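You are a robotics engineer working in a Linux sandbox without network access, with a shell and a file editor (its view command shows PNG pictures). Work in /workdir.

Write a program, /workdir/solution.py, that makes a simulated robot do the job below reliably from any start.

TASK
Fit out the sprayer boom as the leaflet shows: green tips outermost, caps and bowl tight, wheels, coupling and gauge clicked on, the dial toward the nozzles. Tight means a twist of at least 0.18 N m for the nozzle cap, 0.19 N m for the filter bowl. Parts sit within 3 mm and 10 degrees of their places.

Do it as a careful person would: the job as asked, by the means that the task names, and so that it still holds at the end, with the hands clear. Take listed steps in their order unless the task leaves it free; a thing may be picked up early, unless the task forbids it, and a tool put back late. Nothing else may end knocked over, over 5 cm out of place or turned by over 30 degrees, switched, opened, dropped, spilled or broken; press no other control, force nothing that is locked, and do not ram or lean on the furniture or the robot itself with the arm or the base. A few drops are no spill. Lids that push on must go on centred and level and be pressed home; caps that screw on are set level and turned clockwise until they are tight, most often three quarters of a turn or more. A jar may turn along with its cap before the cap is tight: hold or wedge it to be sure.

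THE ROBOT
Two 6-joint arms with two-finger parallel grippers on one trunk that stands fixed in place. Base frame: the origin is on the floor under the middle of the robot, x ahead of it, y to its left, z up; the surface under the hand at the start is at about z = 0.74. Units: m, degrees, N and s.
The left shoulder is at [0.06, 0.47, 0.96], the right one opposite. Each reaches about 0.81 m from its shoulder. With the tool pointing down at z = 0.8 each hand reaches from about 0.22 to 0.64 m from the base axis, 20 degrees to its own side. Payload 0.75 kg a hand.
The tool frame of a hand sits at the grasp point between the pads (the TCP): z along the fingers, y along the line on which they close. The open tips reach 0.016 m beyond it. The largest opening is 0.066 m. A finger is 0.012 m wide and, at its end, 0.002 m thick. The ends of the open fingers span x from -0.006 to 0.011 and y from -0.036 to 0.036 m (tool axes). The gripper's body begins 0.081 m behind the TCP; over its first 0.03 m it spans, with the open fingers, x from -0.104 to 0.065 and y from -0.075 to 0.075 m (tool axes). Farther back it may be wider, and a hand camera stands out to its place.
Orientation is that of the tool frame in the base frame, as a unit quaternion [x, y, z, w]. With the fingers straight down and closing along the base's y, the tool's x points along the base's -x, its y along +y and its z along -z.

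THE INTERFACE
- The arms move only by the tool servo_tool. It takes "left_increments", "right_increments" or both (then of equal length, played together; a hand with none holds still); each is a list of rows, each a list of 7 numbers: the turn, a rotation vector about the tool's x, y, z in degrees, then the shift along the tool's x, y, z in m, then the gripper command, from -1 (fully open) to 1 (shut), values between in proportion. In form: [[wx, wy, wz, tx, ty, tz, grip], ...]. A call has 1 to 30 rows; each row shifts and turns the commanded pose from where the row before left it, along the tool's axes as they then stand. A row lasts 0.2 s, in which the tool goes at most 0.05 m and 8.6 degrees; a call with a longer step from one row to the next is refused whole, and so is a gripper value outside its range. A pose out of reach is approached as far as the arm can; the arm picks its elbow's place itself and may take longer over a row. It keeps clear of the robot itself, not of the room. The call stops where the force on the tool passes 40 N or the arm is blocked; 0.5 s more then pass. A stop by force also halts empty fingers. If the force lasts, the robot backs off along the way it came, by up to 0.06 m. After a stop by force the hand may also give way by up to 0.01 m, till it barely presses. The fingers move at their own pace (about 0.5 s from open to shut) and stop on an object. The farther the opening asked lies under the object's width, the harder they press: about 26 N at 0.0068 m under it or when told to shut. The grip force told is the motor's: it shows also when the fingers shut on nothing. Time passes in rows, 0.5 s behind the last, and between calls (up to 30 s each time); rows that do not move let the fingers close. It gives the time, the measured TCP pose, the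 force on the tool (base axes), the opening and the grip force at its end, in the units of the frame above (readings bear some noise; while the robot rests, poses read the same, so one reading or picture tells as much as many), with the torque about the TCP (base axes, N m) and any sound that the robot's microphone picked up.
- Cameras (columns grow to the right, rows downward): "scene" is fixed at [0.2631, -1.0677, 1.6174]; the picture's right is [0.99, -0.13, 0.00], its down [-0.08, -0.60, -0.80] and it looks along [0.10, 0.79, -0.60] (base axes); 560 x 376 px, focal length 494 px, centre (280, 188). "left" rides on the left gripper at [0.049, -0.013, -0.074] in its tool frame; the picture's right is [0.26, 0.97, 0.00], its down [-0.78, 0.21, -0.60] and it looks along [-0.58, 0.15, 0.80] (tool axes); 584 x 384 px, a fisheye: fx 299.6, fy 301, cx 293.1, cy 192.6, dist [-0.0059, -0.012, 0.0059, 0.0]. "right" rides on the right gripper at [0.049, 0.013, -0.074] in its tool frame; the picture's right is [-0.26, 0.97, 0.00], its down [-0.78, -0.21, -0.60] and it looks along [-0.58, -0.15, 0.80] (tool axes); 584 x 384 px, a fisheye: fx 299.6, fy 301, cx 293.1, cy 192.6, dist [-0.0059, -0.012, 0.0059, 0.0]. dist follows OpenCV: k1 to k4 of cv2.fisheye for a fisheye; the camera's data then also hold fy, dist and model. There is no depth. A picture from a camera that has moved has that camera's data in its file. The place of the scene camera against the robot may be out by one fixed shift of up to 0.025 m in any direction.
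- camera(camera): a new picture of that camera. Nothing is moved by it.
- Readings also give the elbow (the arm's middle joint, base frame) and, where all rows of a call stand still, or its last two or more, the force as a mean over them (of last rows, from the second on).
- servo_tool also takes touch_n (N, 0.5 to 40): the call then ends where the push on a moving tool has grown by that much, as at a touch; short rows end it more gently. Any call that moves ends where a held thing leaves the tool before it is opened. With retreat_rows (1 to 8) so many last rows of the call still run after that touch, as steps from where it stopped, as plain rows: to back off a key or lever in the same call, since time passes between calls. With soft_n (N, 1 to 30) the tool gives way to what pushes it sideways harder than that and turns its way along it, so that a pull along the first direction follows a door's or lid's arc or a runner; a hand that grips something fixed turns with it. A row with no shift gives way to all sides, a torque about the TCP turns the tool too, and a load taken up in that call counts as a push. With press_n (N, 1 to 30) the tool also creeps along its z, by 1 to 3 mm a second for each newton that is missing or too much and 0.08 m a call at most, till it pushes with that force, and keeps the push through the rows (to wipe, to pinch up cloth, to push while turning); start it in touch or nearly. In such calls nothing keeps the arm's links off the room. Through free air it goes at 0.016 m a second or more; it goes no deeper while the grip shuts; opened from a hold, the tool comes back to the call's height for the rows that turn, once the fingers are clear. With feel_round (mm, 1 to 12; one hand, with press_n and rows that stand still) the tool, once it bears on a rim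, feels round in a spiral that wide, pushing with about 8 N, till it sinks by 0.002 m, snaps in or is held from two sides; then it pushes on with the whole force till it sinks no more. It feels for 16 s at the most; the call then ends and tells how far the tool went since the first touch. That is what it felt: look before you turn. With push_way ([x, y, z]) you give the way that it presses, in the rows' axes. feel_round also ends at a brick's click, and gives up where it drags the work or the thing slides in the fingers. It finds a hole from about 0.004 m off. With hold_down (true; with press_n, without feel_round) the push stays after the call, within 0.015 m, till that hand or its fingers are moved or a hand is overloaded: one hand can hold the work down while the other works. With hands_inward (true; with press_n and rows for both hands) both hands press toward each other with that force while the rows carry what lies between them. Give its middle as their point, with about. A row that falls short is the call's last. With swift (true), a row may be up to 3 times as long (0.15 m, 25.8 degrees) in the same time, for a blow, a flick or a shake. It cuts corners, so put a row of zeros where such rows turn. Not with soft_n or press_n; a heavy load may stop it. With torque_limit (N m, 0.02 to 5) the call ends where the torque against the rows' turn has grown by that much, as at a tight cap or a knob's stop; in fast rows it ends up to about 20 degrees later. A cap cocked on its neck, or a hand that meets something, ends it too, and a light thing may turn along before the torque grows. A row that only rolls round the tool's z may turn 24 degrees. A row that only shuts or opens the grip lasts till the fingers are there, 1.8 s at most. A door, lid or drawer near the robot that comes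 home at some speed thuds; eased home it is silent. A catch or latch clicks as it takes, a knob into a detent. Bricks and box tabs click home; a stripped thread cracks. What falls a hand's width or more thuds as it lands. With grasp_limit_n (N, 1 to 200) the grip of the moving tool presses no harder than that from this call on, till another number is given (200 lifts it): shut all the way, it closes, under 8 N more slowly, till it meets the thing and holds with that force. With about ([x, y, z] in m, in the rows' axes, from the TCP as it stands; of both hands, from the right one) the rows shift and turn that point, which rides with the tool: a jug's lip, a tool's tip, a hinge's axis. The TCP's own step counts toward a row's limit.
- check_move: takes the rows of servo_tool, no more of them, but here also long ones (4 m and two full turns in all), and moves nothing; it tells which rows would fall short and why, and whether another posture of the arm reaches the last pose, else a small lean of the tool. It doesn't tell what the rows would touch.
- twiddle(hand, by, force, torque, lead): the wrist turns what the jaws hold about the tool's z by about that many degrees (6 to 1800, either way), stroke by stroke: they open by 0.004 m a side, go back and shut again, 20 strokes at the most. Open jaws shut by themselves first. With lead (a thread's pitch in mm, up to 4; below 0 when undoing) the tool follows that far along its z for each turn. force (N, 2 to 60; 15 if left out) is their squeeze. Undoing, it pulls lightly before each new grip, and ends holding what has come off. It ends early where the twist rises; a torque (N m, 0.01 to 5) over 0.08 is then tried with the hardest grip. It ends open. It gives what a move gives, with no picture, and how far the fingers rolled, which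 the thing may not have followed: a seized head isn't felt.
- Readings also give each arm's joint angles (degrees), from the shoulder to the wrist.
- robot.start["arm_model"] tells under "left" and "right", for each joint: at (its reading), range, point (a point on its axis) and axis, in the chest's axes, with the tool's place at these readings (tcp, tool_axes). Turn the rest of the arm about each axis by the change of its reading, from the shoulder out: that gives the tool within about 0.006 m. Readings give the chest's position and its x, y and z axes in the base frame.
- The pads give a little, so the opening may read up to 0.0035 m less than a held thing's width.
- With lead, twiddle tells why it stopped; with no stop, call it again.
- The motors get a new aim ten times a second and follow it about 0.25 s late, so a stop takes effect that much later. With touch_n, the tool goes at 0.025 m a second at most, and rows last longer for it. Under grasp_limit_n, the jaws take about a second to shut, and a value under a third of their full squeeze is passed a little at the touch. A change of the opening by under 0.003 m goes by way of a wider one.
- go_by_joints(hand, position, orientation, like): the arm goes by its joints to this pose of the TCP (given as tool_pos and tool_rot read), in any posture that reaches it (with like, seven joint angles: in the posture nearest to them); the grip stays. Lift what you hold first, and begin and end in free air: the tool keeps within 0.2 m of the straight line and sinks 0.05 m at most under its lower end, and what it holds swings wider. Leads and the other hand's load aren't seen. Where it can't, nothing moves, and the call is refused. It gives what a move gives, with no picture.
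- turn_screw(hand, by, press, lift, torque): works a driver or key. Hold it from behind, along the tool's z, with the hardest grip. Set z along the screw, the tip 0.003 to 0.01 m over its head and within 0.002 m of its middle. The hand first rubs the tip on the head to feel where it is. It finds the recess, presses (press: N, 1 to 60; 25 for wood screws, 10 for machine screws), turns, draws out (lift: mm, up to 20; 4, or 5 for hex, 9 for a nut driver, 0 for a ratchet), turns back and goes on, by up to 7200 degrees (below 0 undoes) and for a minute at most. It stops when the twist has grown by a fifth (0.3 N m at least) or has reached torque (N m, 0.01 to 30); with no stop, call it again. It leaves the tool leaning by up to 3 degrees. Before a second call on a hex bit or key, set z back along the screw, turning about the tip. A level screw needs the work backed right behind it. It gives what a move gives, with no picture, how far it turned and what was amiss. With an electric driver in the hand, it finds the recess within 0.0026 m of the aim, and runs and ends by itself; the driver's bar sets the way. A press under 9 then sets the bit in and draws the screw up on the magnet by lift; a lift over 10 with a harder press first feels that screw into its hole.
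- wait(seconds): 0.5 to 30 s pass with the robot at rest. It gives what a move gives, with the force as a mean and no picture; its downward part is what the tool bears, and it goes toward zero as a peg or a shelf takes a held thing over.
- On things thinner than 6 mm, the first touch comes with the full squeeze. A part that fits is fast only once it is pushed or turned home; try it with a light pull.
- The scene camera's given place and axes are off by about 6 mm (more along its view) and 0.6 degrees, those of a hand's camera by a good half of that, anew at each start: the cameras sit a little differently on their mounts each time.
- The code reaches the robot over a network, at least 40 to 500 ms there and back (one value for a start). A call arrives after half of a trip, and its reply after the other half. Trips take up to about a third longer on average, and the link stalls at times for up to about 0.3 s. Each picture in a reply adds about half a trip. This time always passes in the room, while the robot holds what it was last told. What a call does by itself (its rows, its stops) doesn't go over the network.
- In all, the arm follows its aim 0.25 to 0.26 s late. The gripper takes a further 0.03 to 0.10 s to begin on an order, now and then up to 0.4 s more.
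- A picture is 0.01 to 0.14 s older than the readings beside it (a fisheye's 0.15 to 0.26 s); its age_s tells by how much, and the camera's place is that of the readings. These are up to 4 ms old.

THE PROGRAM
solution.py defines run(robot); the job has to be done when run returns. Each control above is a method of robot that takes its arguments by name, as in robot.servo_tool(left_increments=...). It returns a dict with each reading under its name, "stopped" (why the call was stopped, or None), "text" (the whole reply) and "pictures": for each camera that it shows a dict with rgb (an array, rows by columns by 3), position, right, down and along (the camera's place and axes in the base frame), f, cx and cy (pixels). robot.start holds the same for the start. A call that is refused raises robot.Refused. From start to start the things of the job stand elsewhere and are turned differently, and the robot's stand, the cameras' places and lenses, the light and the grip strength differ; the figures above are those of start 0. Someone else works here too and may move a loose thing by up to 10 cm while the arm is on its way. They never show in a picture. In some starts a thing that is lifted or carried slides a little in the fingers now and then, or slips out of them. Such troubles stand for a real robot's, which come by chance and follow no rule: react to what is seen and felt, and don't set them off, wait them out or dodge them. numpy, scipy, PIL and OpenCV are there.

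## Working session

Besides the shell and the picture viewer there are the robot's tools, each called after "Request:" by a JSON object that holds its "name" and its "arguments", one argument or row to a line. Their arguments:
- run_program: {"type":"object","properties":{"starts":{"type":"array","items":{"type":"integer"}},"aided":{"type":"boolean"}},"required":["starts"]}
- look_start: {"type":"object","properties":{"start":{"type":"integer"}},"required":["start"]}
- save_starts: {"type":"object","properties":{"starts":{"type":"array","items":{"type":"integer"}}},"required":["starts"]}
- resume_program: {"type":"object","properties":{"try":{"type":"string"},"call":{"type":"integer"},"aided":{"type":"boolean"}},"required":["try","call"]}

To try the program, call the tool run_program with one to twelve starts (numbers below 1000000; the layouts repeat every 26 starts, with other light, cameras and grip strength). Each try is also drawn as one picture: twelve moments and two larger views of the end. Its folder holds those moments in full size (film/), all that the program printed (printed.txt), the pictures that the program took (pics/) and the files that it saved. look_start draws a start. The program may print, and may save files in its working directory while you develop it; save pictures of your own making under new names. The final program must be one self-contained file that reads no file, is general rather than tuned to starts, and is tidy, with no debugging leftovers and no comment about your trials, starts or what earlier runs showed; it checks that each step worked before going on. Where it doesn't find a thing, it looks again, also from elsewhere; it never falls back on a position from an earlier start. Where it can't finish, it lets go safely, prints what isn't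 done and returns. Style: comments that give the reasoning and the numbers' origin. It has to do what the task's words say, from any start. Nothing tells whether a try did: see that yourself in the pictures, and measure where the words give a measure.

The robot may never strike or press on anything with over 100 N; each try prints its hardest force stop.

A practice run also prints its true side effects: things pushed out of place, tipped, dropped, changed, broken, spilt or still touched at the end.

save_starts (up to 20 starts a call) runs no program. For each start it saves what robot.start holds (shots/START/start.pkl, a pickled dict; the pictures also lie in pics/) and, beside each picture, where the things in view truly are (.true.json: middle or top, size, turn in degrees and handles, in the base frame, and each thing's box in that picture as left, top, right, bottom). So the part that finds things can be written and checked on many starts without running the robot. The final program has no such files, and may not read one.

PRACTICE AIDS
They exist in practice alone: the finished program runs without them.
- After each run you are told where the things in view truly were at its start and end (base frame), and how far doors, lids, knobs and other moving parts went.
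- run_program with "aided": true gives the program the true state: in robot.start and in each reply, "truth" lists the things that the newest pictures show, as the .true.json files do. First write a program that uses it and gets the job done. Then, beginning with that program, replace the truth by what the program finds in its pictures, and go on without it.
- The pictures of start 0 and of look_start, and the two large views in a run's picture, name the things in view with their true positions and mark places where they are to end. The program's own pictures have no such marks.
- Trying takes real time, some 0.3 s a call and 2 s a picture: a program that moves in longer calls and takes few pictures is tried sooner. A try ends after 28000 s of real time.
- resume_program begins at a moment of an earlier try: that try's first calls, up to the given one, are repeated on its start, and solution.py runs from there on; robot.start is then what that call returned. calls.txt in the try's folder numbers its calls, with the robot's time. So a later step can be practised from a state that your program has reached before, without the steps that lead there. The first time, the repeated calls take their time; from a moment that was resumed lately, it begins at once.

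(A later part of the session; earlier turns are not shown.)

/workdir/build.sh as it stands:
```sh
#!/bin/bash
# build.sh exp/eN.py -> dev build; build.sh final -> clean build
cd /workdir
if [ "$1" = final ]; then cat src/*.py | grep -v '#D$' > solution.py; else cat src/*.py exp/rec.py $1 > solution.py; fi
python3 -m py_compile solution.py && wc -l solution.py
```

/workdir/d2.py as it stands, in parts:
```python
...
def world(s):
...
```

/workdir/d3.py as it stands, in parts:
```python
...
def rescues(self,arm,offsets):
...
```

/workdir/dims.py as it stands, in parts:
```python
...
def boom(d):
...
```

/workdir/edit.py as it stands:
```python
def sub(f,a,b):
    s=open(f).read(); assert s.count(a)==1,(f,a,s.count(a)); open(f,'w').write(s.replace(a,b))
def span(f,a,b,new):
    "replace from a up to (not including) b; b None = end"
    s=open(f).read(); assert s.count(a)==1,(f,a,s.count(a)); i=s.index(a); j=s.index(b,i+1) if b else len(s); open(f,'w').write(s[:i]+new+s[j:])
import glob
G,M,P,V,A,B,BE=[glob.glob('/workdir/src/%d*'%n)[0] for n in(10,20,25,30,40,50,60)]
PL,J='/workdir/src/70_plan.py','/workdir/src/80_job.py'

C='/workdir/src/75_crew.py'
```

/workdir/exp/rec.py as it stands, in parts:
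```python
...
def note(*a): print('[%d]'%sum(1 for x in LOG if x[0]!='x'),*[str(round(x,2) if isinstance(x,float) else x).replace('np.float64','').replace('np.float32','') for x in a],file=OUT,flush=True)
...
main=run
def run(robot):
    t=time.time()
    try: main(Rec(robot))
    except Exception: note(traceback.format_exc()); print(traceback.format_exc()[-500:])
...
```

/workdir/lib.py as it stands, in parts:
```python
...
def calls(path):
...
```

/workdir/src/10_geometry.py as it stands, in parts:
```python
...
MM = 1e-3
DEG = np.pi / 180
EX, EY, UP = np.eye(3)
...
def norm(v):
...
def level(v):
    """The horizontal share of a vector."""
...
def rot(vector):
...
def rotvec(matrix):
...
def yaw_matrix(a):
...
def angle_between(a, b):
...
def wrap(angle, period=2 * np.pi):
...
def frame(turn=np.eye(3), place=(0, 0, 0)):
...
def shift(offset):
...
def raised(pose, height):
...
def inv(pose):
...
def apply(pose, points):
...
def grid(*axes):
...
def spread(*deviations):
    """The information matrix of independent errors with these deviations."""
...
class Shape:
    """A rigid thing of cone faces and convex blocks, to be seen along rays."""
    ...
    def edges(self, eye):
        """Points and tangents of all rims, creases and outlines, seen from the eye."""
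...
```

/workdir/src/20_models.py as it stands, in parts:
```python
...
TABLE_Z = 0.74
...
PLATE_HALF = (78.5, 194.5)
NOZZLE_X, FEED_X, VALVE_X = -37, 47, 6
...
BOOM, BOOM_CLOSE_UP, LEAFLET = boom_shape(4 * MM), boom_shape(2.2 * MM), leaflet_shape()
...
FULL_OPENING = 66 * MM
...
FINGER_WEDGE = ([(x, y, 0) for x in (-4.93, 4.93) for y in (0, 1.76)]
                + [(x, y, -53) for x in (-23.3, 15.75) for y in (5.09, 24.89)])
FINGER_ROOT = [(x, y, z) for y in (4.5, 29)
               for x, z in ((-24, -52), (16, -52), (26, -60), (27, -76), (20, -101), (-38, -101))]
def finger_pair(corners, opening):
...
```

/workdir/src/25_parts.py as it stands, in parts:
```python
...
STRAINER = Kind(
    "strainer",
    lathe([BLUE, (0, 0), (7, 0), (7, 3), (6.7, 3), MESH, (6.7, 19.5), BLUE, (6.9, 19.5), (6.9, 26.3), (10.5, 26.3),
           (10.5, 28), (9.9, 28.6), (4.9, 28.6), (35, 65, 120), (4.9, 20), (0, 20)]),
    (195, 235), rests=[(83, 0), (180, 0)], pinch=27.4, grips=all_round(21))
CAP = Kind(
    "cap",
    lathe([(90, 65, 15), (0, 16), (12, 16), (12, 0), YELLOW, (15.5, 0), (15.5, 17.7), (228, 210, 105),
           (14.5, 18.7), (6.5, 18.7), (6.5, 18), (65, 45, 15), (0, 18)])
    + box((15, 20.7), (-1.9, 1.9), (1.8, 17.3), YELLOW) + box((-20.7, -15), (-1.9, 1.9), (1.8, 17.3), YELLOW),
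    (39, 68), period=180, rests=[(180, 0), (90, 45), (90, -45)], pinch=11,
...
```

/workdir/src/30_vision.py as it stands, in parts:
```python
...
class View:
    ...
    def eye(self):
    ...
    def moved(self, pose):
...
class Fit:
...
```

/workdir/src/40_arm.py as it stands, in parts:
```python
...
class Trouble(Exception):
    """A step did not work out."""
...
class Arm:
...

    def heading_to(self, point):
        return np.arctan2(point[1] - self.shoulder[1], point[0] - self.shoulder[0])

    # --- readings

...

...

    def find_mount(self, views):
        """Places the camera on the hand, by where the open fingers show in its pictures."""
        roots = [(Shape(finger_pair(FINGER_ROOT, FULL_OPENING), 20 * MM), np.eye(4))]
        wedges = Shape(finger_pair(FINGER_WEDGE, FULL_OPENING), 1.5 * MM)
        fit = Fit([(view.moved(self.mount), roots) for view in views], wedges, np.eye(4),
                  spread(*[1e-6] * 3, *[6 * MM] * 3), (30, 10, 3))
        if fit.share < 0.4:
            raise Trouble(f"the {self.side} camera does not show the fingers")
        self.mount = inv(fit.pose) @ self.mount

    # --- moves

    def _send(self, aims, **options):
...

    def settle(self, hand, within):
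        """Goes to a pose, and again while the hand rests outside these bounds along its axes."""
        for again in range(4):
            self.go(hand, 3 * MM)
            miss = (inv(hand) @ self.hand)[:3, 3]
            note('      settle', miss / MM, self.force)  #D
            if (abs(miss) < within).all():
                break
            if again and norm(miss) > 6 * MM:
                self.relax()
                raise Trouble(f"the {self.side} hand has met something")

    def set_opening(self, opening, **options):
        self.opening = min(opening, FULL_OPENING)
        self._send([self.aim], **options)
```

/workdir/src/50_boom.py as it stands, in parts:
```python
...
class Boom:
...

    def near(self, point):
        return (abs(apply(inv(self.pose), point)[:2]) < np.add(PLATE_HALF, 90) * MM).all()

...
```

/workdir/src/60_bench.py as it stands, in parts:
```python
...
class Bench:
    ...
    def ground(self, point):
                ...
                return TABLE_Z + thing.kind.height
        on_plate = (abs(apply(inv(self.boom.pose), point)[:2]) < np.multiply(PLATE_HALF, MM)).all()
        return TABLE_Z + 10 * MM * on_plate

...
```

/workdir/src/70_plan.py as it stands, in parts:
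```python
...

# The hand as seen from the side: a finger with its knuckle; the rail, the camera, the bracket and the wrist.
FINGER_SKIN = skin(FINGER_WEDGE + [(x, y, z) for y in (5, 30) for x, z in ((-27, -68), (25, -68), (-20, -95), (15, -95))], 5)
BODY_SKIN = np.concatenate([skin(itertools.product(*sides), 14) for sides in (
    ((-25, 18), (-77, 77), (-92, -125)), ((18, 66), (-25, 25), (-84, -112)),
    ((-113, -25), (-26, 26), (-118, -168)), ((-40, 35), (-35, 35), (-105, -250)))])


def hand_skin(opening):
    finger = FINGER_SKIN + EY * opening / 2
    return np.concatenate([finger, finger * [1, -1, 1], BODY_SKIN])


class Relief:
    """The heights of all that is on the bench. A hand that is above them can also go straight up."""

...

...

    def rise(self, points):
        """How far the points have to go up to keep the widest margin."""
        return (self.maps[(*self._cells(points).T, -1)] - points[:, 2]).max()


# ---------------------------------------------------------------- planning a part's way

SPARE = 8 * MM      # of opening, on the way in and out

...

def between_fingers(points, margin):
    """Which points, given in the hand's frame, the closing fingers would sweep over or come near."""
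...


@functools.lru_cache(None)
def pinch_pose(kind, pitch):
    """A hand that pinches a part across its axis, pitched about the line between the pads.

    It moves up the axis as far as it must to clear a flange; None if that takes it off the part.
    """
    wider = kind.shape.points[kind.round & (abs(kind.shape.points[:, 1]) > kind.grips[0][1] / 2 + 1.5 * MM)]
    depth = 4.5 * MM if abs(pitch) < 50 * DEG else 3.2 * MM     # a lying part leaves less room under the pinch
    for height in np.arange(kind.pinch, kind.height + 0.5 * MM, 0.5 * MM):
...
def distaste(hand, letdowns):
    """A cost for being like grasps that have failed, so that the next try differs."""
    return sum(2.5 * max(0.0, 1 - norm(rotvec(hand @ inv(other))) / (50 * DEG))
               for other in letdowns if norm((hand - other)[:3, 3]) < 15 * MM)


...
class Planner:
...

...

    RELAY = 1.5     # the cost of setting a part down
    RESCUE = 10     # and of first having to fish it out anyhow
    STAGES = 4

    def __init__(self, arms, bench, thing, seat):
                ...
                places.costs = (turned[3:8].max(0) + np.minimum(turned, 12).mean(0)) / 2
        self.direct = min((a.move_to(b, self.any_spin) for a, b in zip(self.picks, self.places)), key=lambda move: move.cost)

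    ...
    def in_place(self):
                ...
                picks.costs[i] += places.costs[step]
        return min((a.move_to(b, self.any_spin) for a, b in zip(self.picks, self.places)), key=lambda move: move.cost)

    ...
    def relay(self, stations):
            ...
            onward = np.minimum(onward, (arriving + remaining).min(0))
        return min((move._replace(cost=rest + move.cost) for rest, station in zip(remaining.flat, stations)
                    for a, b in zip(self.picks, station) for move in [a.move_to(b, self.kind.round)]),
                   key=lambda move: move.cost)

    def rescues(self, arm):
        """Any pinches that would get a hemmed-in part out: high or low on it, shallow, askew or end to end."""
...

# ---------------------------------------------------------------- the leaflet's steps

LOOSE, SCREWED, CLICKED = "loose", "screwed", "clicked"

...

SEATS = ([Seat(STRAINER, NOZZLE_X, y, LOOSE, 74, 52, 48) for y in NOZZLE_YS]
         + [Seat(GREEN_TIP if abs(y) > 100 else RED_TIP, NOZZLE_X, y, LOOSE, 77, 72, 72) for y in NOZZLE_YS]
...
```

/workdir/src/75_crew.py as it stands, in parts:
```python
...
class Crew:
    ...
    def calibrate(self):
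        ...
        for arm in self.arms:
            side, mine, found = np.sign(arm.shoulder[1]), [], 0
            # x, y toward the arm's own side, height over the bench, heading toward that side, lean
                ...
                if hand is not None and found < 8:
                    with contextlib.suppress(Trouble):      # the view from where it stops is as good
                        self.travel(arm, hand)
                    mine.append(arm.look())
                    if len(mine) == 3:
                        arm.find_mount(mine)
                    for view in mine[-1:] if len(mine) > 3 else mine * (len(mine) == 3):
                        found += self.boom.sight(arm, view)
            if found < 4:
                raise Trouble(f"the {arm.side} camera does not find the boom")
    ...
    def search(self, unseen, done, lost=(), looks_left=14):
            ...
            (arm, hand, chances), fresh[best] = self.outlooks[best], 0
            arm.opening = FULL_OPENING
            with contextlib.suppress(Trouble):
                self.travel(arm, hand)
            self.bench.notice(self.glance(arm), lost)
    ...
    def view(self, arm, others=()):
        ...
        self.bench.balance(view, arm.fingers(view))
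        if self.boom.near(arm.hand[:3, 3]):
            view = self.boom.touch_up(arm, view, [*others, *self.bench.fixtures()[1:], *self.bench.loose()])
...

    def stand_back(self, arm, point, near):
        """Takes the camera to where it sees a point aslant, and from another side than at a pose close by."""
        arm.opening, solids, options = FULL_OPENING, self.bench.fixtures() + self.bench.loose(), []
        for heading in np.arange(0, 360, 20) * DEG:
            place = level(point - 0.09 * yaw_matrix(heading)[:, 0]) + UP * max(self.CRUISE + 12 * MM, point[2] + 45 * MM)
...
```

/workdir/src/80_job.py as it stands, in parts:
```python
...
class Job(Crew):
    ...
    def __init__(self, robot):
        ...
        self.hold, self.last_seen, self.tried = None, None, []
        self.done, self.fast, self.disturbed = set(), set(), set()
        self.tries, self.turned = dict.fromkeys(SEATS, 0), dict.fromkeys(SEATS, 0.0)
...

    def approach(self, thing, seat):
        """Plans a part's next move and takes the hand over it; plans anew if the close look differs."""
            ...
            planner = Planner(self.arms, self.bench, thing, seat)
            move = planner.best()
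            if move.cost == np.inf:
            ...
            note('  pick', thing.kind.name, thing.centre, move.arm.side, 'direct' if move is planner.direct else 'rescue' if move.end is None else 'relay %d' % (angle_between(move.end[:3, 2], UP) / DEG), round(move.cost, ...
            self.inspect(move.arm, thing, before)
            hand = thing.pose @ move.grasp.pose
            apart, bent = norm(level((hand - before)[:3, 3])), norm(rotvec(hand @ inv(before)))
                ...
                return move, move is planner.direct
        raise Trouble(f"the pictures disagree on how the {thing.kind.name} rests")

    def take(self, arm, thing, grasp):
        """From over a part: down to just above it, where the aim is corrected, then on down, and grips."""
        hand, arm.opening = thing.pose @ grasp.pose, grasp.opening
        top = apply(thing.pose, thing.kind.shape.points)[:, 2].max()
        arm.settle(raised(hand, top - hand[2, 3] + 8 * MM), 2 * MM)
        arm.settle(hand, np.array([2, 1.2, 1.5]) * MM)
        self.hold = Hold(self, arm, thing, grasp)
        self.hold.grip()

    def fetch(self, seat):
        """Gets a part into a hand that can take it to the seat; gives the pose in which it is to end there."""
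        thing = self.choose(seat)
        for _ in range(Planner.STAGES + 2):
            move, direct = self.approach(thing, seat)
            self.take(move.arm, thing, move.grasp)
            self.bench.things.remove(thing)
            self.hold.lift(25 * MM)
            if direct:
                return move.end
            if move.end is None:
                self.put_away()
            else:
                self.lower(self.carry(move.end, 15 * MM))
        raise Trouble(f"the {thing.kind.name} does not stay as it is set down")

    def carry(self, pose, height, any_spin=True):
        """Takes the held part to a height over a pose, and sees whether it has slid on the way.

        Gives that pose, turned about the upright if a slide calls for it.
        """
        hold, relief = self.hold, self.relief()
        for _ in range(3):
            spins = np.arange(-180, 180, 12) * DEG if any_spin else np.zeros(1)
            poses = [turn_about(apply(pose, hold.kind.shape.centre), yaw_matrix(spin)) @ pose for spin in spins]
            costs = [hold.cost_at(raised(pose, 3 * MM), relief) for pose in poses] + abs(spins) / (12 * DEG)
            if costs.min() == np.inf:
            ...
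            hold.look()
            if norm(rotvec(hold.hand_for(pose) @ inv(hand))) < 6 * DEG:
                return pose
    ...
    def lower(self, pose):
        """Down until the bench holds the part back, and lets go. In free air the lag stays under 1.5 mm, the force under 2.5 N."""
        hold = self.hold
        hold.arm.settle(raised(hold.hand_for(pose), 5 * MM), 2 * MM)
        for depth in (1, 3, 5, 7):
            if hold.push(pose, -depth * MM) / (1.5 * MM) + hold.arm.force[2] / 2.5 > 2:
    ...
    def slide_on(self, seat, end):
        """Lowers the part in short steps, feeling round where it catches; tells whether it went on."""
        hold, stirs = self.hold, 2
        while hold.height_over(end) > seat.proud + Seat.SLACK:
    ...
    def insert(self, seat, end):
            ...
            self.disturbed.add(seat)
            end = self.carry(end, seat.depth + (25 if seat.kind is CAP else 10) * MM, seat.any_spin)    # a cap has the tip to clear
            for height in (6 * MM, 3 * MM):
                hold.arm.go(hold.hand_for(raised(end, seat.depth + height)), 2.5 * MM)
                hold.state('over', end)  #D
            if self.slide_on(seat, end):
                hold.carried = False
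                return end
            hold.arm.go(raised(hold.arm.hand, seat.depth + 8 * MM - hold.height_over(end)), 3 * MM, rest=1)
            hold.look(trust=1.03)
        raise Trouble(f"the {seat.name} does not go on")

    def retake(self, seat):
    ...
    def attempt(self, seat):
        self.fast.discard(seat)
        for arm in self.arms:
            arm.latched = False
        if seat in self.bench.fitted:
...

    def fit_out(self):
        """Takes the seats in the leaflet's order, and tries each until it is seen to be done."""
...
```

```bash
cd /workdir && cat > ed3.py <<'E'
from edit import *
# arm
span(A,"    def heading_to(self, point):","    # --- readings","")
span(A,"    def settle(self, hand, within):","    def set_opening",'''    def settle(self, hand, within):
        """Goes to a pose, and again while the hand rests outside these bounds along its axes.

        A hand that is far off and does not budge, or is pushed up harder than friction explains, has met something.
        """
        last = np.inf
        for goes_left in range(3, -1, -1):
            self.go(hand, 3 * MM)
            miss = (inv(hand) @ self.hand)[:3, 3]
            note('      settle', miss / MM, self.force)  #D
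            if (abs(miss) < within).all():
                break
            if norm(miss) > 4 * MM and (norm(miss - last) < 0.8 * MM or self.force[2] > 12 or goes_left == 0):
                self.relax()
                raise Trouble(f"the {self.side} hand has met something")
            last = miss

''')
span(A,"    def find_mount(self, views):","    # --- moves",'''    def find_mount(self, views):
        """Places the camera on the hand, by where the open fingers show in its pictures; tells whether they do."""
        roots = [(Shape(finger_pair(FINGER_ROOT, FULL_OPENING), 20 * MM), np.eye(4))]
        wedges = Shape(finger_pair(FINGER_WEDGE, FULL_OPENING), 1.5 * MM)
        fit = Fit([(view.moved(self.mount), roots) for view in views], wedges, np.eye(4),
                  spread(*[1e-6] * 3, *[6 * MM] * 3), (30, 10, 3))
        note('mount', self.side, fit.share)  #D
        if fit.share > 0.4:
            self.mount = inv(fit.pose) @ self.mount
        return fit.share > 0.4

''')
# crew
sub(C,"side, mine, found = np.sign(arm.shoulder[1]), [], 0","side, mine, used, found = np.sign(arm.shoulder[1]), [], 0, 0")
span(C,"                    if len(mine) == 3:\n","            if found < 4",'''                    if used or len(mine) >= 3 and arm.find_mount(mine[-3:]):
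                        found += sum(self.boom.sight(arm, view) for view in mine[used:])
                        used = len(mine)
''')
sub(C,'''            arm.opening = FULL_OPENING
            with contextlib.suppress(Trouble):
                self.travel(arm, hand)''','''            with contextlib.suppress(Trouble):
                self.open_up(arm)
                self.travel(arm, hand)''')
sub(C,'''    def stand_back(self, arm, point, near):''','''    def open_up(self, arm):
        """Has an empty hand open wide with its next move; first lifts it to where that sweeps nothing over."""
        if arm.opening < FULL_OPENING:
            over = self.over(arm.goal)
            if over[2, 3] > arm.goal[2, 3] + 5 * MM:
                arm.go(over, 7 * MM)
            arm.opening = FULL_OPENING

    def stand_back(self, arm, point, near):''')
sub(C,'''        arm.opening, solids, options = FULL_OPENING, self.bench.fixtures() + self.bench.loose(), []
''','''        self.open_up(arm)
        solids, options = self.bench.fixtures() + self.bench.loose(), []
''')
# plan
sub(PL,"    RESCUE = 10     # and of first having to fish it out anyhow\n","")
span(PL,"    def rescues(self, arm):","\n\n# ---------------------------------------------------------------- the leaflet's steps",'''    def pinches(self, arm):
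        """Any pinches that would get a hemmed-in part out: high or low, shallow, off centre, askew or end to end."""
        shape, axis = self.kind.shape, self.start[:3, 2]
        surface = apply(self.start, np.unique(np.concatenate(
            [shape.edges(yaw_matrix(a)[:, 0])[0] for a in np.arange(0, 180, 20) * DEG]), axis=0))
        leans = [lean for lean in grid(*[np.arange(-63, 64, 7) * DEG] * 2, [0]) if norm(lean) < 65 * DEG]
        for lean, heading in itertools.product(leans, np.arange(0, 360, 10) * DEG):
            turn = rot(lean) @ facing(heading)
            # The pads square the part up, which would tip a standing one but only swings a lying one round.
            skew = abs(wrap(angle_between(turn[:, 1], axis), 90 * DEG)) / ((7 if self.thing.standing else 22) * DEG)
            if skew > 2 or arm.strain(frame(turn, self.thing.centre)) == np.inf:
                continue
            for share, aside, depth in grid((0.3, 0.5, 0.7, 0.9), (-2.5 * MM, 0, 2.5 * MM), (1.5 * MM, 4 * MM)):
                hand = frame(turn, apply(self.start, UP * share * self.kind.height)) @ shift((aside, 0, depth))
                points = apply(inv(hand), surface)
                surely, maybe = (points[between_fingers(points, margin), 1] for margin in (-2 * MM, 1.5 * MM))
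                if len(surely) and np.ptp(maybe) < FULL_OPENING - 6 * MM:
                    hand, opening = hand @ shift(EY * (maybe.min() + maybe.max()) / 2), np.ptp(maybe) + 5 * MM
                    cost = pose_cost(arm, self.relief, hand, hand_skin(opening))
                    if cost < np.inf:
                        cost += skew ** 2 + (np.ptp(maybe) - np.ptp(surely) + abs(aside) / 4) / MM + 2 * MM / depth
                        yield Move(cost + distaste(hand, self.bench.letdowns), arm,
                                   Grasp(inv(self.start) @ hand, None, opening), None)

    def rescue(self):
        """The safest move that just gets the part out."""
        return cheapest([Move(np.inf, None, None, None), *(move for arm in self.arms for move in self.pinches(arm))])

    def best(self):
        """The next move; it is self.direct if it ends at the seat."""
        move, stations = self.direct, []
        lying = [rest for rest in self.kind.rests[1:] if rest[2, 2] > -0.9 and not self.thing.standing]
        for good_enough, rests in ((self.RELAY + 1, self.kind.rests[:1]), (6, lying)):
            if move.cost > good_enough and rests:
                stations += self.stations(rests)
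                move = cheapest([move, self.relay(stations)])
        afterward = 5 if self.thing.standing else 10    # about what is still to do after a rescue
        if move.cost > afterward + 2:
            rescue = self.rescue()
            move = cheapest([move, rescue._replace(cost=rescue.cost + afterward)])
        return move
''')
sub(PL,'''def between_fingers(''','''def cheapest(moves):
    return min(moves, key=lambda move: move.cost)


def between_fingers(''')
sub(PL,"self.direct = min((a.move_to(b, self.any_spin) for a, b in zip(self.picks, self.places)), key=lambda move: move.cost)","self.direct = cheapest(a.move_to(b, self.any_spin) for a, b in zip(self.picks, self.places))")
sub(PL,"return min((a.move_to(b, self.any_spin) for a, b in zip(self.picks, self.places)), key=lambda move: move.cost)","return cheapest(a.move_to(b, self.any_spin) for a, b in zip(self.picks, self.places))")
sub(PL,'''        return min((move._replace(cost=rest + move.cost) for rest, station in zip(remaining.flat, stations)
                    for a, b in zip(self.picks, station) for move in [a.move_to(b, self.kind.round)]),
                   key=lambda move: move.cost)''','''        return cheapest(move._replace(cost=rest + move.cost) for rest, station in zip(remaining.flat, stations)
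                        for a, b in zip(self.picks, station) for move in [a.move_to(b, self.kind.round)])''')
sub(PL,"return sum(2.5 * max(0.0,","return sum(4 * max(0.0,")
sub(PL,"SEATS = ([Seat(STRAINER, NOZZLE_X, y, LOOSE, 74, 52, 48)","# The fingers meet the nozzle's rim before a strainer is home; it drops the rest of the way.\nSEATS = ([Seat(STRAINER, NOZZLE_X, y, LOOSE, 74, 56, 48)")
# job
sub(J,'''    def approach(self, thing, seat):''','''    def approach(self, thing, seat, plan=Planner.best):''')
sub(J,"move = planner.best()","move = plan(planner)")
span(J,"            self.inspect(move.arm, thing, before)\n","        raise Trouble(f\"the pictures disagree",'''            centre = thing.centre
            self.inspect(move.arm, thing, before)
            hand = thing.pose @ move.grasp.pose
            apart, bent = norm(level((hand - before)[:3, 3])), norm(rotvec(hand @ inv(before)))
            cost = pose_cost(move.arm, self.relief(thing), raised(hand, max(0, (before - hand)[2, 3])), points)
            if apart < 10 * MM and bent < 15 * DEG and cost < planned + 4:
                return move, move is planner.direct
            # In a tight spot the pictures' own scatter changes the verdict, so there a second plan stands.
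            if again and apart < 2 * MM and bent < 8 * DEG:
                grasp = move.grasp._replace(pose=inv(thing.pose) @ shift(level(thing.centre - centre) / 2) @ before)
                return move._replace(grasp=grasp), move is planner.direct
''')
span(J,"    def take(self, arm, thing, grasp):","    def fetch(",'''    def take(self, arm, thing, grasp):
        """Comes down on a part and grips it. The aim is corrected above its neighbours, above itself and at the end."""
        hand, arm.opening = thing.pose @ grasp.pose, grasp.opening
        over_part = apply(thing.pose, thing.kind.shape.points)[:, 2].max() - hand[2, 3] + 8 * MM
        over_others = self.relief(thing).rise(apply(hand, hand_skin(grasp.opening)), 6 * MM) + 4 * MM
        if over_others > over_part:
            arm.settle(raised(hand, over_others), np.array([1.2, 1.2, 2.5]) * MM)
        arm.settle(raised(hand, over_part), 2 * MM)
        arm.settle(hand, np.array([2, 1.2, 1.5]) * MM)
        self.hold = Hold(self, arm, thing, grasp)
        self.hold.grip()

    def pick_up(self, thing, move):
        self.take(move.arm, thing, move.grasp)
        self.bench.things.remove(thing)
        self.hold.lift(25 * MM)

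    def hemmed_in(self):
        """The parts on the boom's plate that would be hard to get at once the boom fills up."""
        relief = Relief(self.bench.fixtures() + [(seat.kind.shape, seat.pose(self.boom.pose))
                                                 for seat in SEATS if seat.joint == LOOSE])
        return [thing for thing in self.bench.things if thing.kind.grips and self.boom.near(thing.centre, 0)
                and all(Choices(arm, relief, thing.kind, thing.pose).costs.min() > 3 for arm in self.arms)]

    def lay_aside(self, thing):
        seat = next(seat for seat in SEATS if seat.kind is thing.kind)
        self.pick_up(thing, self.approach(thing, seat, Planner.rescue)[0])
        self.put_away()

''')
sub(J,'''            self.take(move.arm, thing, move.grasp)
            self.bench.things.remove(thing)
            self.hold.lift(25 * MM)
            if direct:''','''            self.pick_up(thing, move)
            if direct:''')
sub(J,'''    def carry(self, pose, height, any_spin=True):
        """Takes the held part to a height over a pose, and sees whether it has slid on the way.

        Gives that pose, turned about the upright if a slide calls for it.
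        """
        hold, relief = self.hold, self.relief()
        for _ in range(3):''','''    def carry(self, pose, height, any_spin=True, proud=0.0):
        """Takes the held part to a height over a pose, and sees whether it has slid on the way.

        Gives that pose, turned about the upright if a slide calls for it. proud: how far above it the hand will let go.
        """
        hold, relief = self.hold, self.relief()
        for tolerated in np.array([6, 8, 12]) * DEG:''')
sub(J,"costs = [hold.cost_at(raised(pose, 3 * MM), relief) for pose in poses] + abs(spins)","costs = [hold.cost_at(raised(pose, proud + 3 * MM), relief) for pose in poses] + abs(spins)")
sub(J,"@ inv(hand))) < 6 * DEG:","@ inv(hand))) < tolerated:")
sub(J,"hold, stirs = self.hold, 2","hold, stirs = self.hold, 4")
sub(J,'''            end = self.carry(end, seat.depth + (25 if seat.kind is CAP else 10) * MM, seat.any_spin)    # a cap has the tip to clear
''','''            end = self.carry(end, seat.depth + headroom, seat.any_spin, seat.proud)
''')
sub(J,'''        hold = self.hold
        for _ in range(4):
            self.disturbed.add(seat)''','''        hold, headroom = self.hold, (25 if seat.kind is CAP else 10) * MM     # a cap has the tip to clear
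        for _ in range(4):
            self.disturbed.add(seat)''')
sub(J,'''            if self.slide_on(seat, end):
                hold.carried = False
                return end
            hold.arm.go(raised(hold.arm.hand, seat.depth + 8 * MM - hold.height_over(end)), 3 * MM, rest=1)
            hold.look(trust=1.03)
        raise Trouble(f"the {seat.name} does not go on")
''','''            went_on = self.slide_on(seat, end)
            if went_on and (seat.kind is not CAP or self.tip_shows(*seat.under)):
                hold.carried = False
                return end
            hold.arm.go(raised(hold.arm.hand, seat.depth + 8 * MM - hold.height_over(end)), 3 * MM, rest=1)
            if went_on:
                raise Trouble(f"no tip shows through the {seat.name}")
            hold.look(trust=1.03)
        raise Trouble(f"the {seat.name} does not go on")

    def tip_shows(self, seat):
        """Whether a tip, which has lain loose for a while, pokes through the held cap. It is doubted only once.

        Its likeness is over 0.05 if it is there, and about -0.4 if it is not.
        """
        hold, view = self.hold, self.view(self.hold.arm, [(CAP.shape, self.hold.pose)])
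        glance = Glance(view, [hold.arm.fingers(view), (BOOM, self.boom.pose), (CAP.shape, hold.pose)])
        note('    tip shows', glance.match(seat.kind.shape, seat.pose(self.boom.pose), 2)[1:3])  #D
        if seat in self.doubted or glance.match(seat.kind.shape, seat.pose(self.boom.pose), 2)[1] > -0.15:
            return True
        self.doubted.add(seat)
        return False
''')
sub(J,"self.done, self.fast, self.disturbed = set(), set(), set()","self.done, self.fast, self.disturbed, self.doubted = set(), set(), set(), set()")
sub(J,'''        self.fast.discard(seat)
        for arm''','''        self.fast.discard(seat)
        self.doubted.discard(seat)
        for arm''')
span(J,"    def fit_out(self):","\n\ndef run(robot)",'''    def try_to(self, step, subject):
        self.tried = []
        try:
            step(subject)
        except Trouble as trouble:
            note('TROUBLE', trouble)  #D
            print(f"Setback: {trouble}.")
            self.bench.letdowns += self.tried
        self.tidy_up()

    def fit_out(self):
        """Takes the seats in the leaflet's order, and tries each until it is seen to be done.

        Parts that lie between the pipes are laid aside first, while there is most room and nothing to knock off.
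        """
        for _ in range(5):
            for thing in self.hemmed_in()[:1]:
                self.try_to(self.lay_aside, thing)
        while True:
            ready = [seat for seat in SEATS if seat not in self.done and self.tries[seat] < self.TRIES
                     and all(other in self.bench.fitted for other in seat.under)]
            if not ready:
                return
            self.tries[ready[0]] += 1
            note('SEAT', ready[0].name, self.tries[ready[0]], 't', self.away[0].reply['time_s'])  #D
            self.try_to(self.attempt, ready[0])
''')
sub(B,'''    def near(self, point):
        return (abs(apply(inv(self.pose), point)[:2]) < np.add(PLATE_HALF, 90) * MM).all()''','''    def near(self, point, margin):
        return (abs(apply(inv(self.pose), point)[:2]) < np.multiply(PLATE_HALF, MM) + margin).all()''')
sub(C,"self.boom.near(arm.hand[:3, 3])","self.boom.near(arm.hand[:3, 3], 90 * MM)")
sub(BE,'''        on_plate = (abs(apply(inv(self.boom.pose), point)[:2]) < np.multiply(PLATE_HALF, MM)).all()
        return TABLE_Z + 10 * MM * on_plate''','''        return TABLE_Z + 10 * MM * self.boom.near(point, 0)''')
sub(PL,'''    def rise(self, points):
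        """How far the points have to go up to keep the widest margin."""
        return (self.maps[(*self._cells(points).T, -1)] - points[:, 2]).max()''','''    def rise(self, points, margin=12 * MM):
        """How far the points have to go up to keep a margin."""
        return (self.maps[(*self._cells(points).T, self.MARGINS.index(round(margin / self.CELL)))] - points[:, 2]).max()''')
E
python3 ed3.py && ./build.sh exp/e6.py && python3 lint.py; cat > d10.py <<'E'
from d2 import *
for s in map(int,sys.argv[1:]):
    arms,B,be=world(s); j=Job(arms[0].robot); j.arms,j.boom,j.bench=arms,B,be; t=time.time(); o=[]
    for th in j.hemmed_in():
        if s==16: th.pose=upright(*apply(B.pose,[.003,.085,0])[:2],0,TABLE_Z+10*MM)
        pl=Planner(arms,be,th,next(x for x in SEATS if x.kind is th.kind)); m=pl.rescue()
        o.append((th.kind.name,(apply(inv(B.pose),th.centre)[:2]/MM).round(),round(m.cost,1),m.arm and pl.relief.clearance(apply(pl.start@m.grasp.pose,hand_skin(m.grasp.opening)))))
    print(s,round(time.time()-t),o)
E
export OMP_NUM_THREADS=1; (python3 d10.py 1 2 4 12 17 > o1.txt &  python3 d10.py 13 16 9 10 11 > o2.txt; wait); cat o1.txt o2.txt
```

```text
2225 solution.py
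unknown attrs ['_replace', 'as_matrix', 'as_rotvec', 'camera', 'cost', 'end', 'equations', 'format_exc', 'from_matrix', 'from_quat', 'from_rotvec', 'process_time', 'servo_tool', 'simplices', 'time', 'x']
unused ['__getattr__']
1 16 [('green tip', array([27.,  9.]), np.float64(2.1), 0.0045000000000000005)]
2 1 []
4 19 [('red tip', array([-3., 75.]), np.float64(4.4), 0.003)]
12 16 [('red tip', array([15., 72.]), np.float64(5.3), 0.003)]
17 1 []
13 17 [('red tip', array([  1., -77.]), np.float64(9.7), 0.0015)]
16 16 [('red tip', array([ 3., 85.]), np.float64(23.7), 0.0)]
9 1 []
10 0 []
11 20 [('green tip', array([  1., 133.]), np.float64(2.2), 0.0045000000000000005)]
```

```bash
cd /workdir && cat > ed4.py <<'E'
from edit import *
span(PL,"# The hand as seen from the side","class Relief:",'''# The hand as seen from the side: a finger with its knuckle; the rail, the camera, the bracket and the wrist.
FINGER_CORNERS = FINGER_WEDGE + [(x, y, z) for y in (5, 30) for x, z in ((-27, -68), (25, -68), (-20, -95), (15, -95))]
FINGER_SKIN, FINE_FINGER_SKIN = skin(FINGER_CORNERS, 5), skin(FINGER_CORNERS, 2)
BODY_SKIN = np.concatenate([skin(itertools.product(*sides), 14) for sides in (
    ((-25, 18), (-77, 77), (-92, -125)), ((18, 66), (-25, 25), (-84, -112)),
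    ((-113, -25), (-26, 26), (-118, -168)), ((-40, 35), (-35, 35), (-105, -250)))])


def hand_skin(opening, finger=FINGER_SKIN):
    finger = finger + EY * opening / 2
    return np.concatenate([finger, finger * [1, -1, 1], BODY_SKIN])


''')
sub(PL,'''

# ---------------------------------------------------------------- planning a part's way''','''

class FineRelief(Relief):
    """The same for tight spots: finer, over the 0.3 m round a point."""

    CELL, SIZE = 0.5 * MM, np.array([600, 600])
    MARGINS = 0, 2, 3, 4, 5, 6, 7, 8, 10, 12, 16

    def __init__(self, solids, middle):
        self.CORNER, self.patches = middle[:2] - self.SIZE * self.CELL / 2, {}
        super().__init__(solids)


# ---------------------------------------------------------------- planning a part's way''')
span(PL,"    def pinches(self, arm):","    def best(self):",'''    def pinch(self, arm, relief, finger, way):
        """A move that pinches the part anyhow: high or low on it, shallow, off centre, askew or end to end.

        way: the hand's lean about x and y and its heading; the pinch's height on the part, offset and depth.
        """
        turn, (height, aside, depth) = rot([*way[:2], 0]) @ facing(way[2]), way[3:]
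        hand = frame(turn, apply(self.start, UP * height)) @ shift((aside, 0, depth))
        points = apply(inv(hand) @ self.start, surface(self.kind))
        surely, maybe = (points[between_fingers(points, margin), 1] for margin in (-2 * MM, 1.5 * MM))
        if len(surely) == 0 or np.ptp(maybe) > FULL_OPENING - 6 * MM:
            return NO_MOVE
        hand, opening = hand @ shift(EY * (maybe.min() + maybe.max()) / 2), np.ptp(maybe) + 5 * MM
        cost = (pose_cost(arm, relief, hand, hand_skin(opening, finger)) + distaste(hand, self.bench.letdowns)
                + self.skew(turn) ** 2 + (np.ptp(maybe) - np.ptp(surely)) / MM + (aside / (3 * MM)) ** 2 + 2 * MM / depth)
        return Move(cost, arm, Grasp(inv(self.start) @ hand, None, opening), None)

    def skew(self, turn):
        """The pads square the part up, which may tip a standing one but only swings a lying one round. 1 is tolerable."""
        return abs(wrap(angle_between(turn[:, 1], self.start[:3, 2]), 90 * DEG)) / ((7 if self.thing.standing else 22) * DEG)

    def rescue(self):
        """The safest move that just gets the part out: the best few pinches of a grid, refined in a finer relief."""
        steps = np.array([7 * DEG, 7 * DEG, 10 * DEG, 0.2 * self.kind.height, 2.5 * MM, 2.5 * MM])
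        turns = [(way, rot([*way[:2], 0]) @ facing(way[2]))
                 for way in grid(range(-9, 10), range(-9, 10), range(36)) * steps[:3] if norm(way[:2]) < 65 * DEG]
        spots = grid((1.5, 2.5, 3.5, 4.5), (-1, 0, 1), (0.6, 1.6)) * steps[3:]
        ways = [(arm, np.r_[way, spot]) for way, turn in turns if self.skew(turn) < 2
                for arm in self.arms if arm.strain(frame(turn, self.thing.centre)) < np.inf for spot in spots]
        fine = FineRelief(self.bench.fixtures() + self.bench.loose(self.thing), self.thing.centre), FINE_FINGER_SKIN
        for model, count in ((self.relief, FINGER_SKIN), 1500), (fine, 12):
            ways = sorted(ways, key=lambda entry: self.pinch(entry[0], *model, entry[1]).cost)[:count]
        moves, chance = [NO_MOVE], np.random.default_rng(0)
        for arm, way in ways:
            moves.append(self.pinch(arm, *fine, way))
            for _ in range(250):
                other = way + steps * chance.normal(0, 0.3, 6)
                other[3:] = np.clip(other[3:], spots.min(0), spots.max(0))
                move = self.pinch(arm, *fine, other)
                if move.cost < moves[-1].cost:
                    way, moves[-1] = other, move
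        return cheapest(moves)

''')
sub(PL,'''

def cheapest(moves):''','''NO_MOVE = Move(np.inf, None, None, None)


def cheapest(moves):''')
sub(PL,'''@functools.lru_cache(None)
def pinch_pose''','''@functools.lru_cache(None)
def surface(kind):
    """Points of a part's outlines from all sides."""
    return np.unique(np.concatenate([kind.shape.edges(yaw_matrix(a * DEG)[:, 0])[0] for a in range(0, 180, 20)]), axis=0)


@functools.lru_cache(None)
def pinch_pose''')
E
python3 ed4.py && ./build.sh exp/e6.py && cat > d10.py <<'E'
from d2 import *
for s in map(int,sys.argv[1:]):
    arms,B,be=world(s); j=Job(arms[0].robot); j.arms,j.boom,j.bench=arms,B,be; t=time.time(); o=[]
    for th in j.hemmed_in():
        if s==16: th.pose=[e[2][0][1] for e in calls('runs/013_start16')['x',206]][0]
        pl=Planner(arms,be,th,next(x for x in SEATS if x.kind is th.kind)); m=pl.rescue(); h=pl.start@m.grasp.pose
        F=FineRelief(be.fixtures(),th.centre)
        o.append((th.kind.name,(apply(inv(B.pose),th.centre)[:2]/MM).round(),round(m.cost,1),m.arm.side,'clear',F.clearance(apply(h,hand_skin(m.grasp.opening,FINE_FINGER_SKIN))),'skew',pl.skew(h[:3,:3]).round(1),'lean',round(angle_between(h[:3,2],-UP)/DEG),m.grasp.pose[:3,3]/MM,round(m.grasp.opening/MM,1)))
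    print(s,round(time.time()-t),o)
E
export OMP_NUM_THREADS=1; (python3 d10.py 1 4 12 > o1.txt &  python3 d10.py 13 16 11 > o2.txt; wait); cat o1.txt o2.txt | sed 's/np.float64//g; s/array//g'
```

```text
2258 solution.py
1 27 [('green tip', ([27.,  9.]), (2.2), 'right', 'clear', 0.004, 'skew', (0.0), 'lean', 26, ([ 0.04,  0.02, 16.21]), (16.8))]
4 32 [('red tip', ([-3., 75.]), (4.3), 'left', 'clear', 0.0035, 'skew', (0.8), 'lean', 11, ([-1.1 , -2.47, 15.58]), (17.4))]
12 29 [('red tip', ([15., 72.]), (4.2), 'right', 'clear', 0.004, 'skew', (1.2), 'lean', 10, ([ 0.27, -0.07, 16.57]), (17.4))]
13 26 [('red tip', ([  1., -77.]), (5.3), 'right', 'clear', 0.003, 'skew', (1.2), 'lean', 9, ([-0.92,  2.65, 15.8 ]), (17.5))]
16 32 [('red tip', ([-0., 75.]), (5.0), 'left', 'clear', 0.0035, 'skew', (1.0), 'lean', 9, ([-0.98, -2.18, 16.78]), (17.3))]
11 30 [('green tip', ([  1., 133.]), (2.0), 'left', 'clear', 0.005, 'skew', (0.1), 'lean', 21, ([-0.75, -1.11, 17.25]), (16.8))]
```

```bash
cd /workdir && cat > ed5.py <<'E'
from edit import *
sub(J,"if apart < 10 * MM and bent < 15 * DEG and cost < planned + 4:","if move.end is not None and apart < 10 * MM and bent < 15 * DEG and cost < min(planned + 4, 10):")
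sub(J,'''            # In a tight spot the pictures' own scatter changes the verdict, so there a second plan stands.
            if again and apart < 2 * MM and bent < 8 * DEG:
''','''            # In a tight spot the pictures' own scatter changes the verdict, so a plan stands if they differ no more.
            if norm(thing.centre - centre) < (2 if again else 0.7) * MM and bent < 8 * DEG:
''')
E
python3 ed5.py && ./build.sh exp/e6.py && python3 lint.py; export OMP_NUM_THREADS=1; (python3 b13.py 1 5 17 > o1.txt &  python3 b13.py 12 18 > o2.txt; wait); cat o1.txt o2.txt | cut -c1-700
```

```text
2258 solution.py
unknown attrs ['_replace', 'as_matrix', 'as_rotvec', 'camera', 'cost', 'default_rng', 'end', 'equations', 'format_exc', 'from_matrix', 'from_quat', 'from_rotvec', 'normal', 'process_time', 'servo_tool', 'simplices', 'time', 'x']
unused ['__getattr__']
1 41 s str-R0 l 3.4 p24 | str r 0.9 p0 | gre l 3.4 p42 | LYING[-0.83 -0.48 -0.29][-55. 217.   9.] | red-R39 l 11.9 p83 | red l 0.8 p24 | red r 5.0 p42 | RESCUE green tip r 6.9 lean 23 skew 89 open 16 clear 3.0 at [ 1.  0. 16.] | cap-R0 l 5.9 p42 | cap r 0.5 p0 | cou-R0 r 2.2 p0 | cou l 0.4 p11
5 102 s str l 6.3 p48 | LYING[ 0.83  0.48 -0.29][ 25. 306.   9.] | RESCUE green tip l 11.3 lean 16 skew 80 open 25 clear 6.0 at [4. 0. 8.] | cap-R0 l 2.2 p0 | cap r 0.5 p0 | fil-R0 r 2.2 p0 | fil l 0.4 p17 | fil-R0 r 2.4 p0 | fil l 0.7 p17 | gau r 2.6 p29
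17 27 s val-R0 r 3.8 p36 | val l 0.2 p0 | gau-R0 r 2.2 p5 | gau l 0.5 p17 | RESCUE coupling r 9.1 lean 45 skew 90 open 19 clear 3.0 at [ 1.  2. 36.]
12 65 s str-R0 l 8.8 p48 | str r 0.9 p5 | RESCUE red tip r 9.8 lean 9 skew 83 open 17 clear 3.0 at [-0.  1. 18.] | LYING[ 0.83  0.48 -0.29][101.  95.   9.] | RESCUE green tip l 16.2 lean 29 skew 36 open 27 clear 3.0 at [ 2. -0. 12.] | NONE cap at -150 mm along the boom | gau-R0 r 5.0 p36 | gau r 0.3 p11 | cou-R0 r 2.2 p5 | cou l 0.4 p11
18 33 s str-R0 l 2.9 p17 | str r 0.9 p0 | str r 5.8 p42 | LYING[ 0.94 -0.17 -0.29][ 13. 252.   9.] | red-R106 l 7.8 p111 | red-R39 r 5.0 p76 | red r 0.8 p17 | gre r 2.8 p24 | cap-R0 l 2.3 p5 | cap r 0.5 p0 | cap-R0 l 2.2 p5 | cap r 0.5 p0
```

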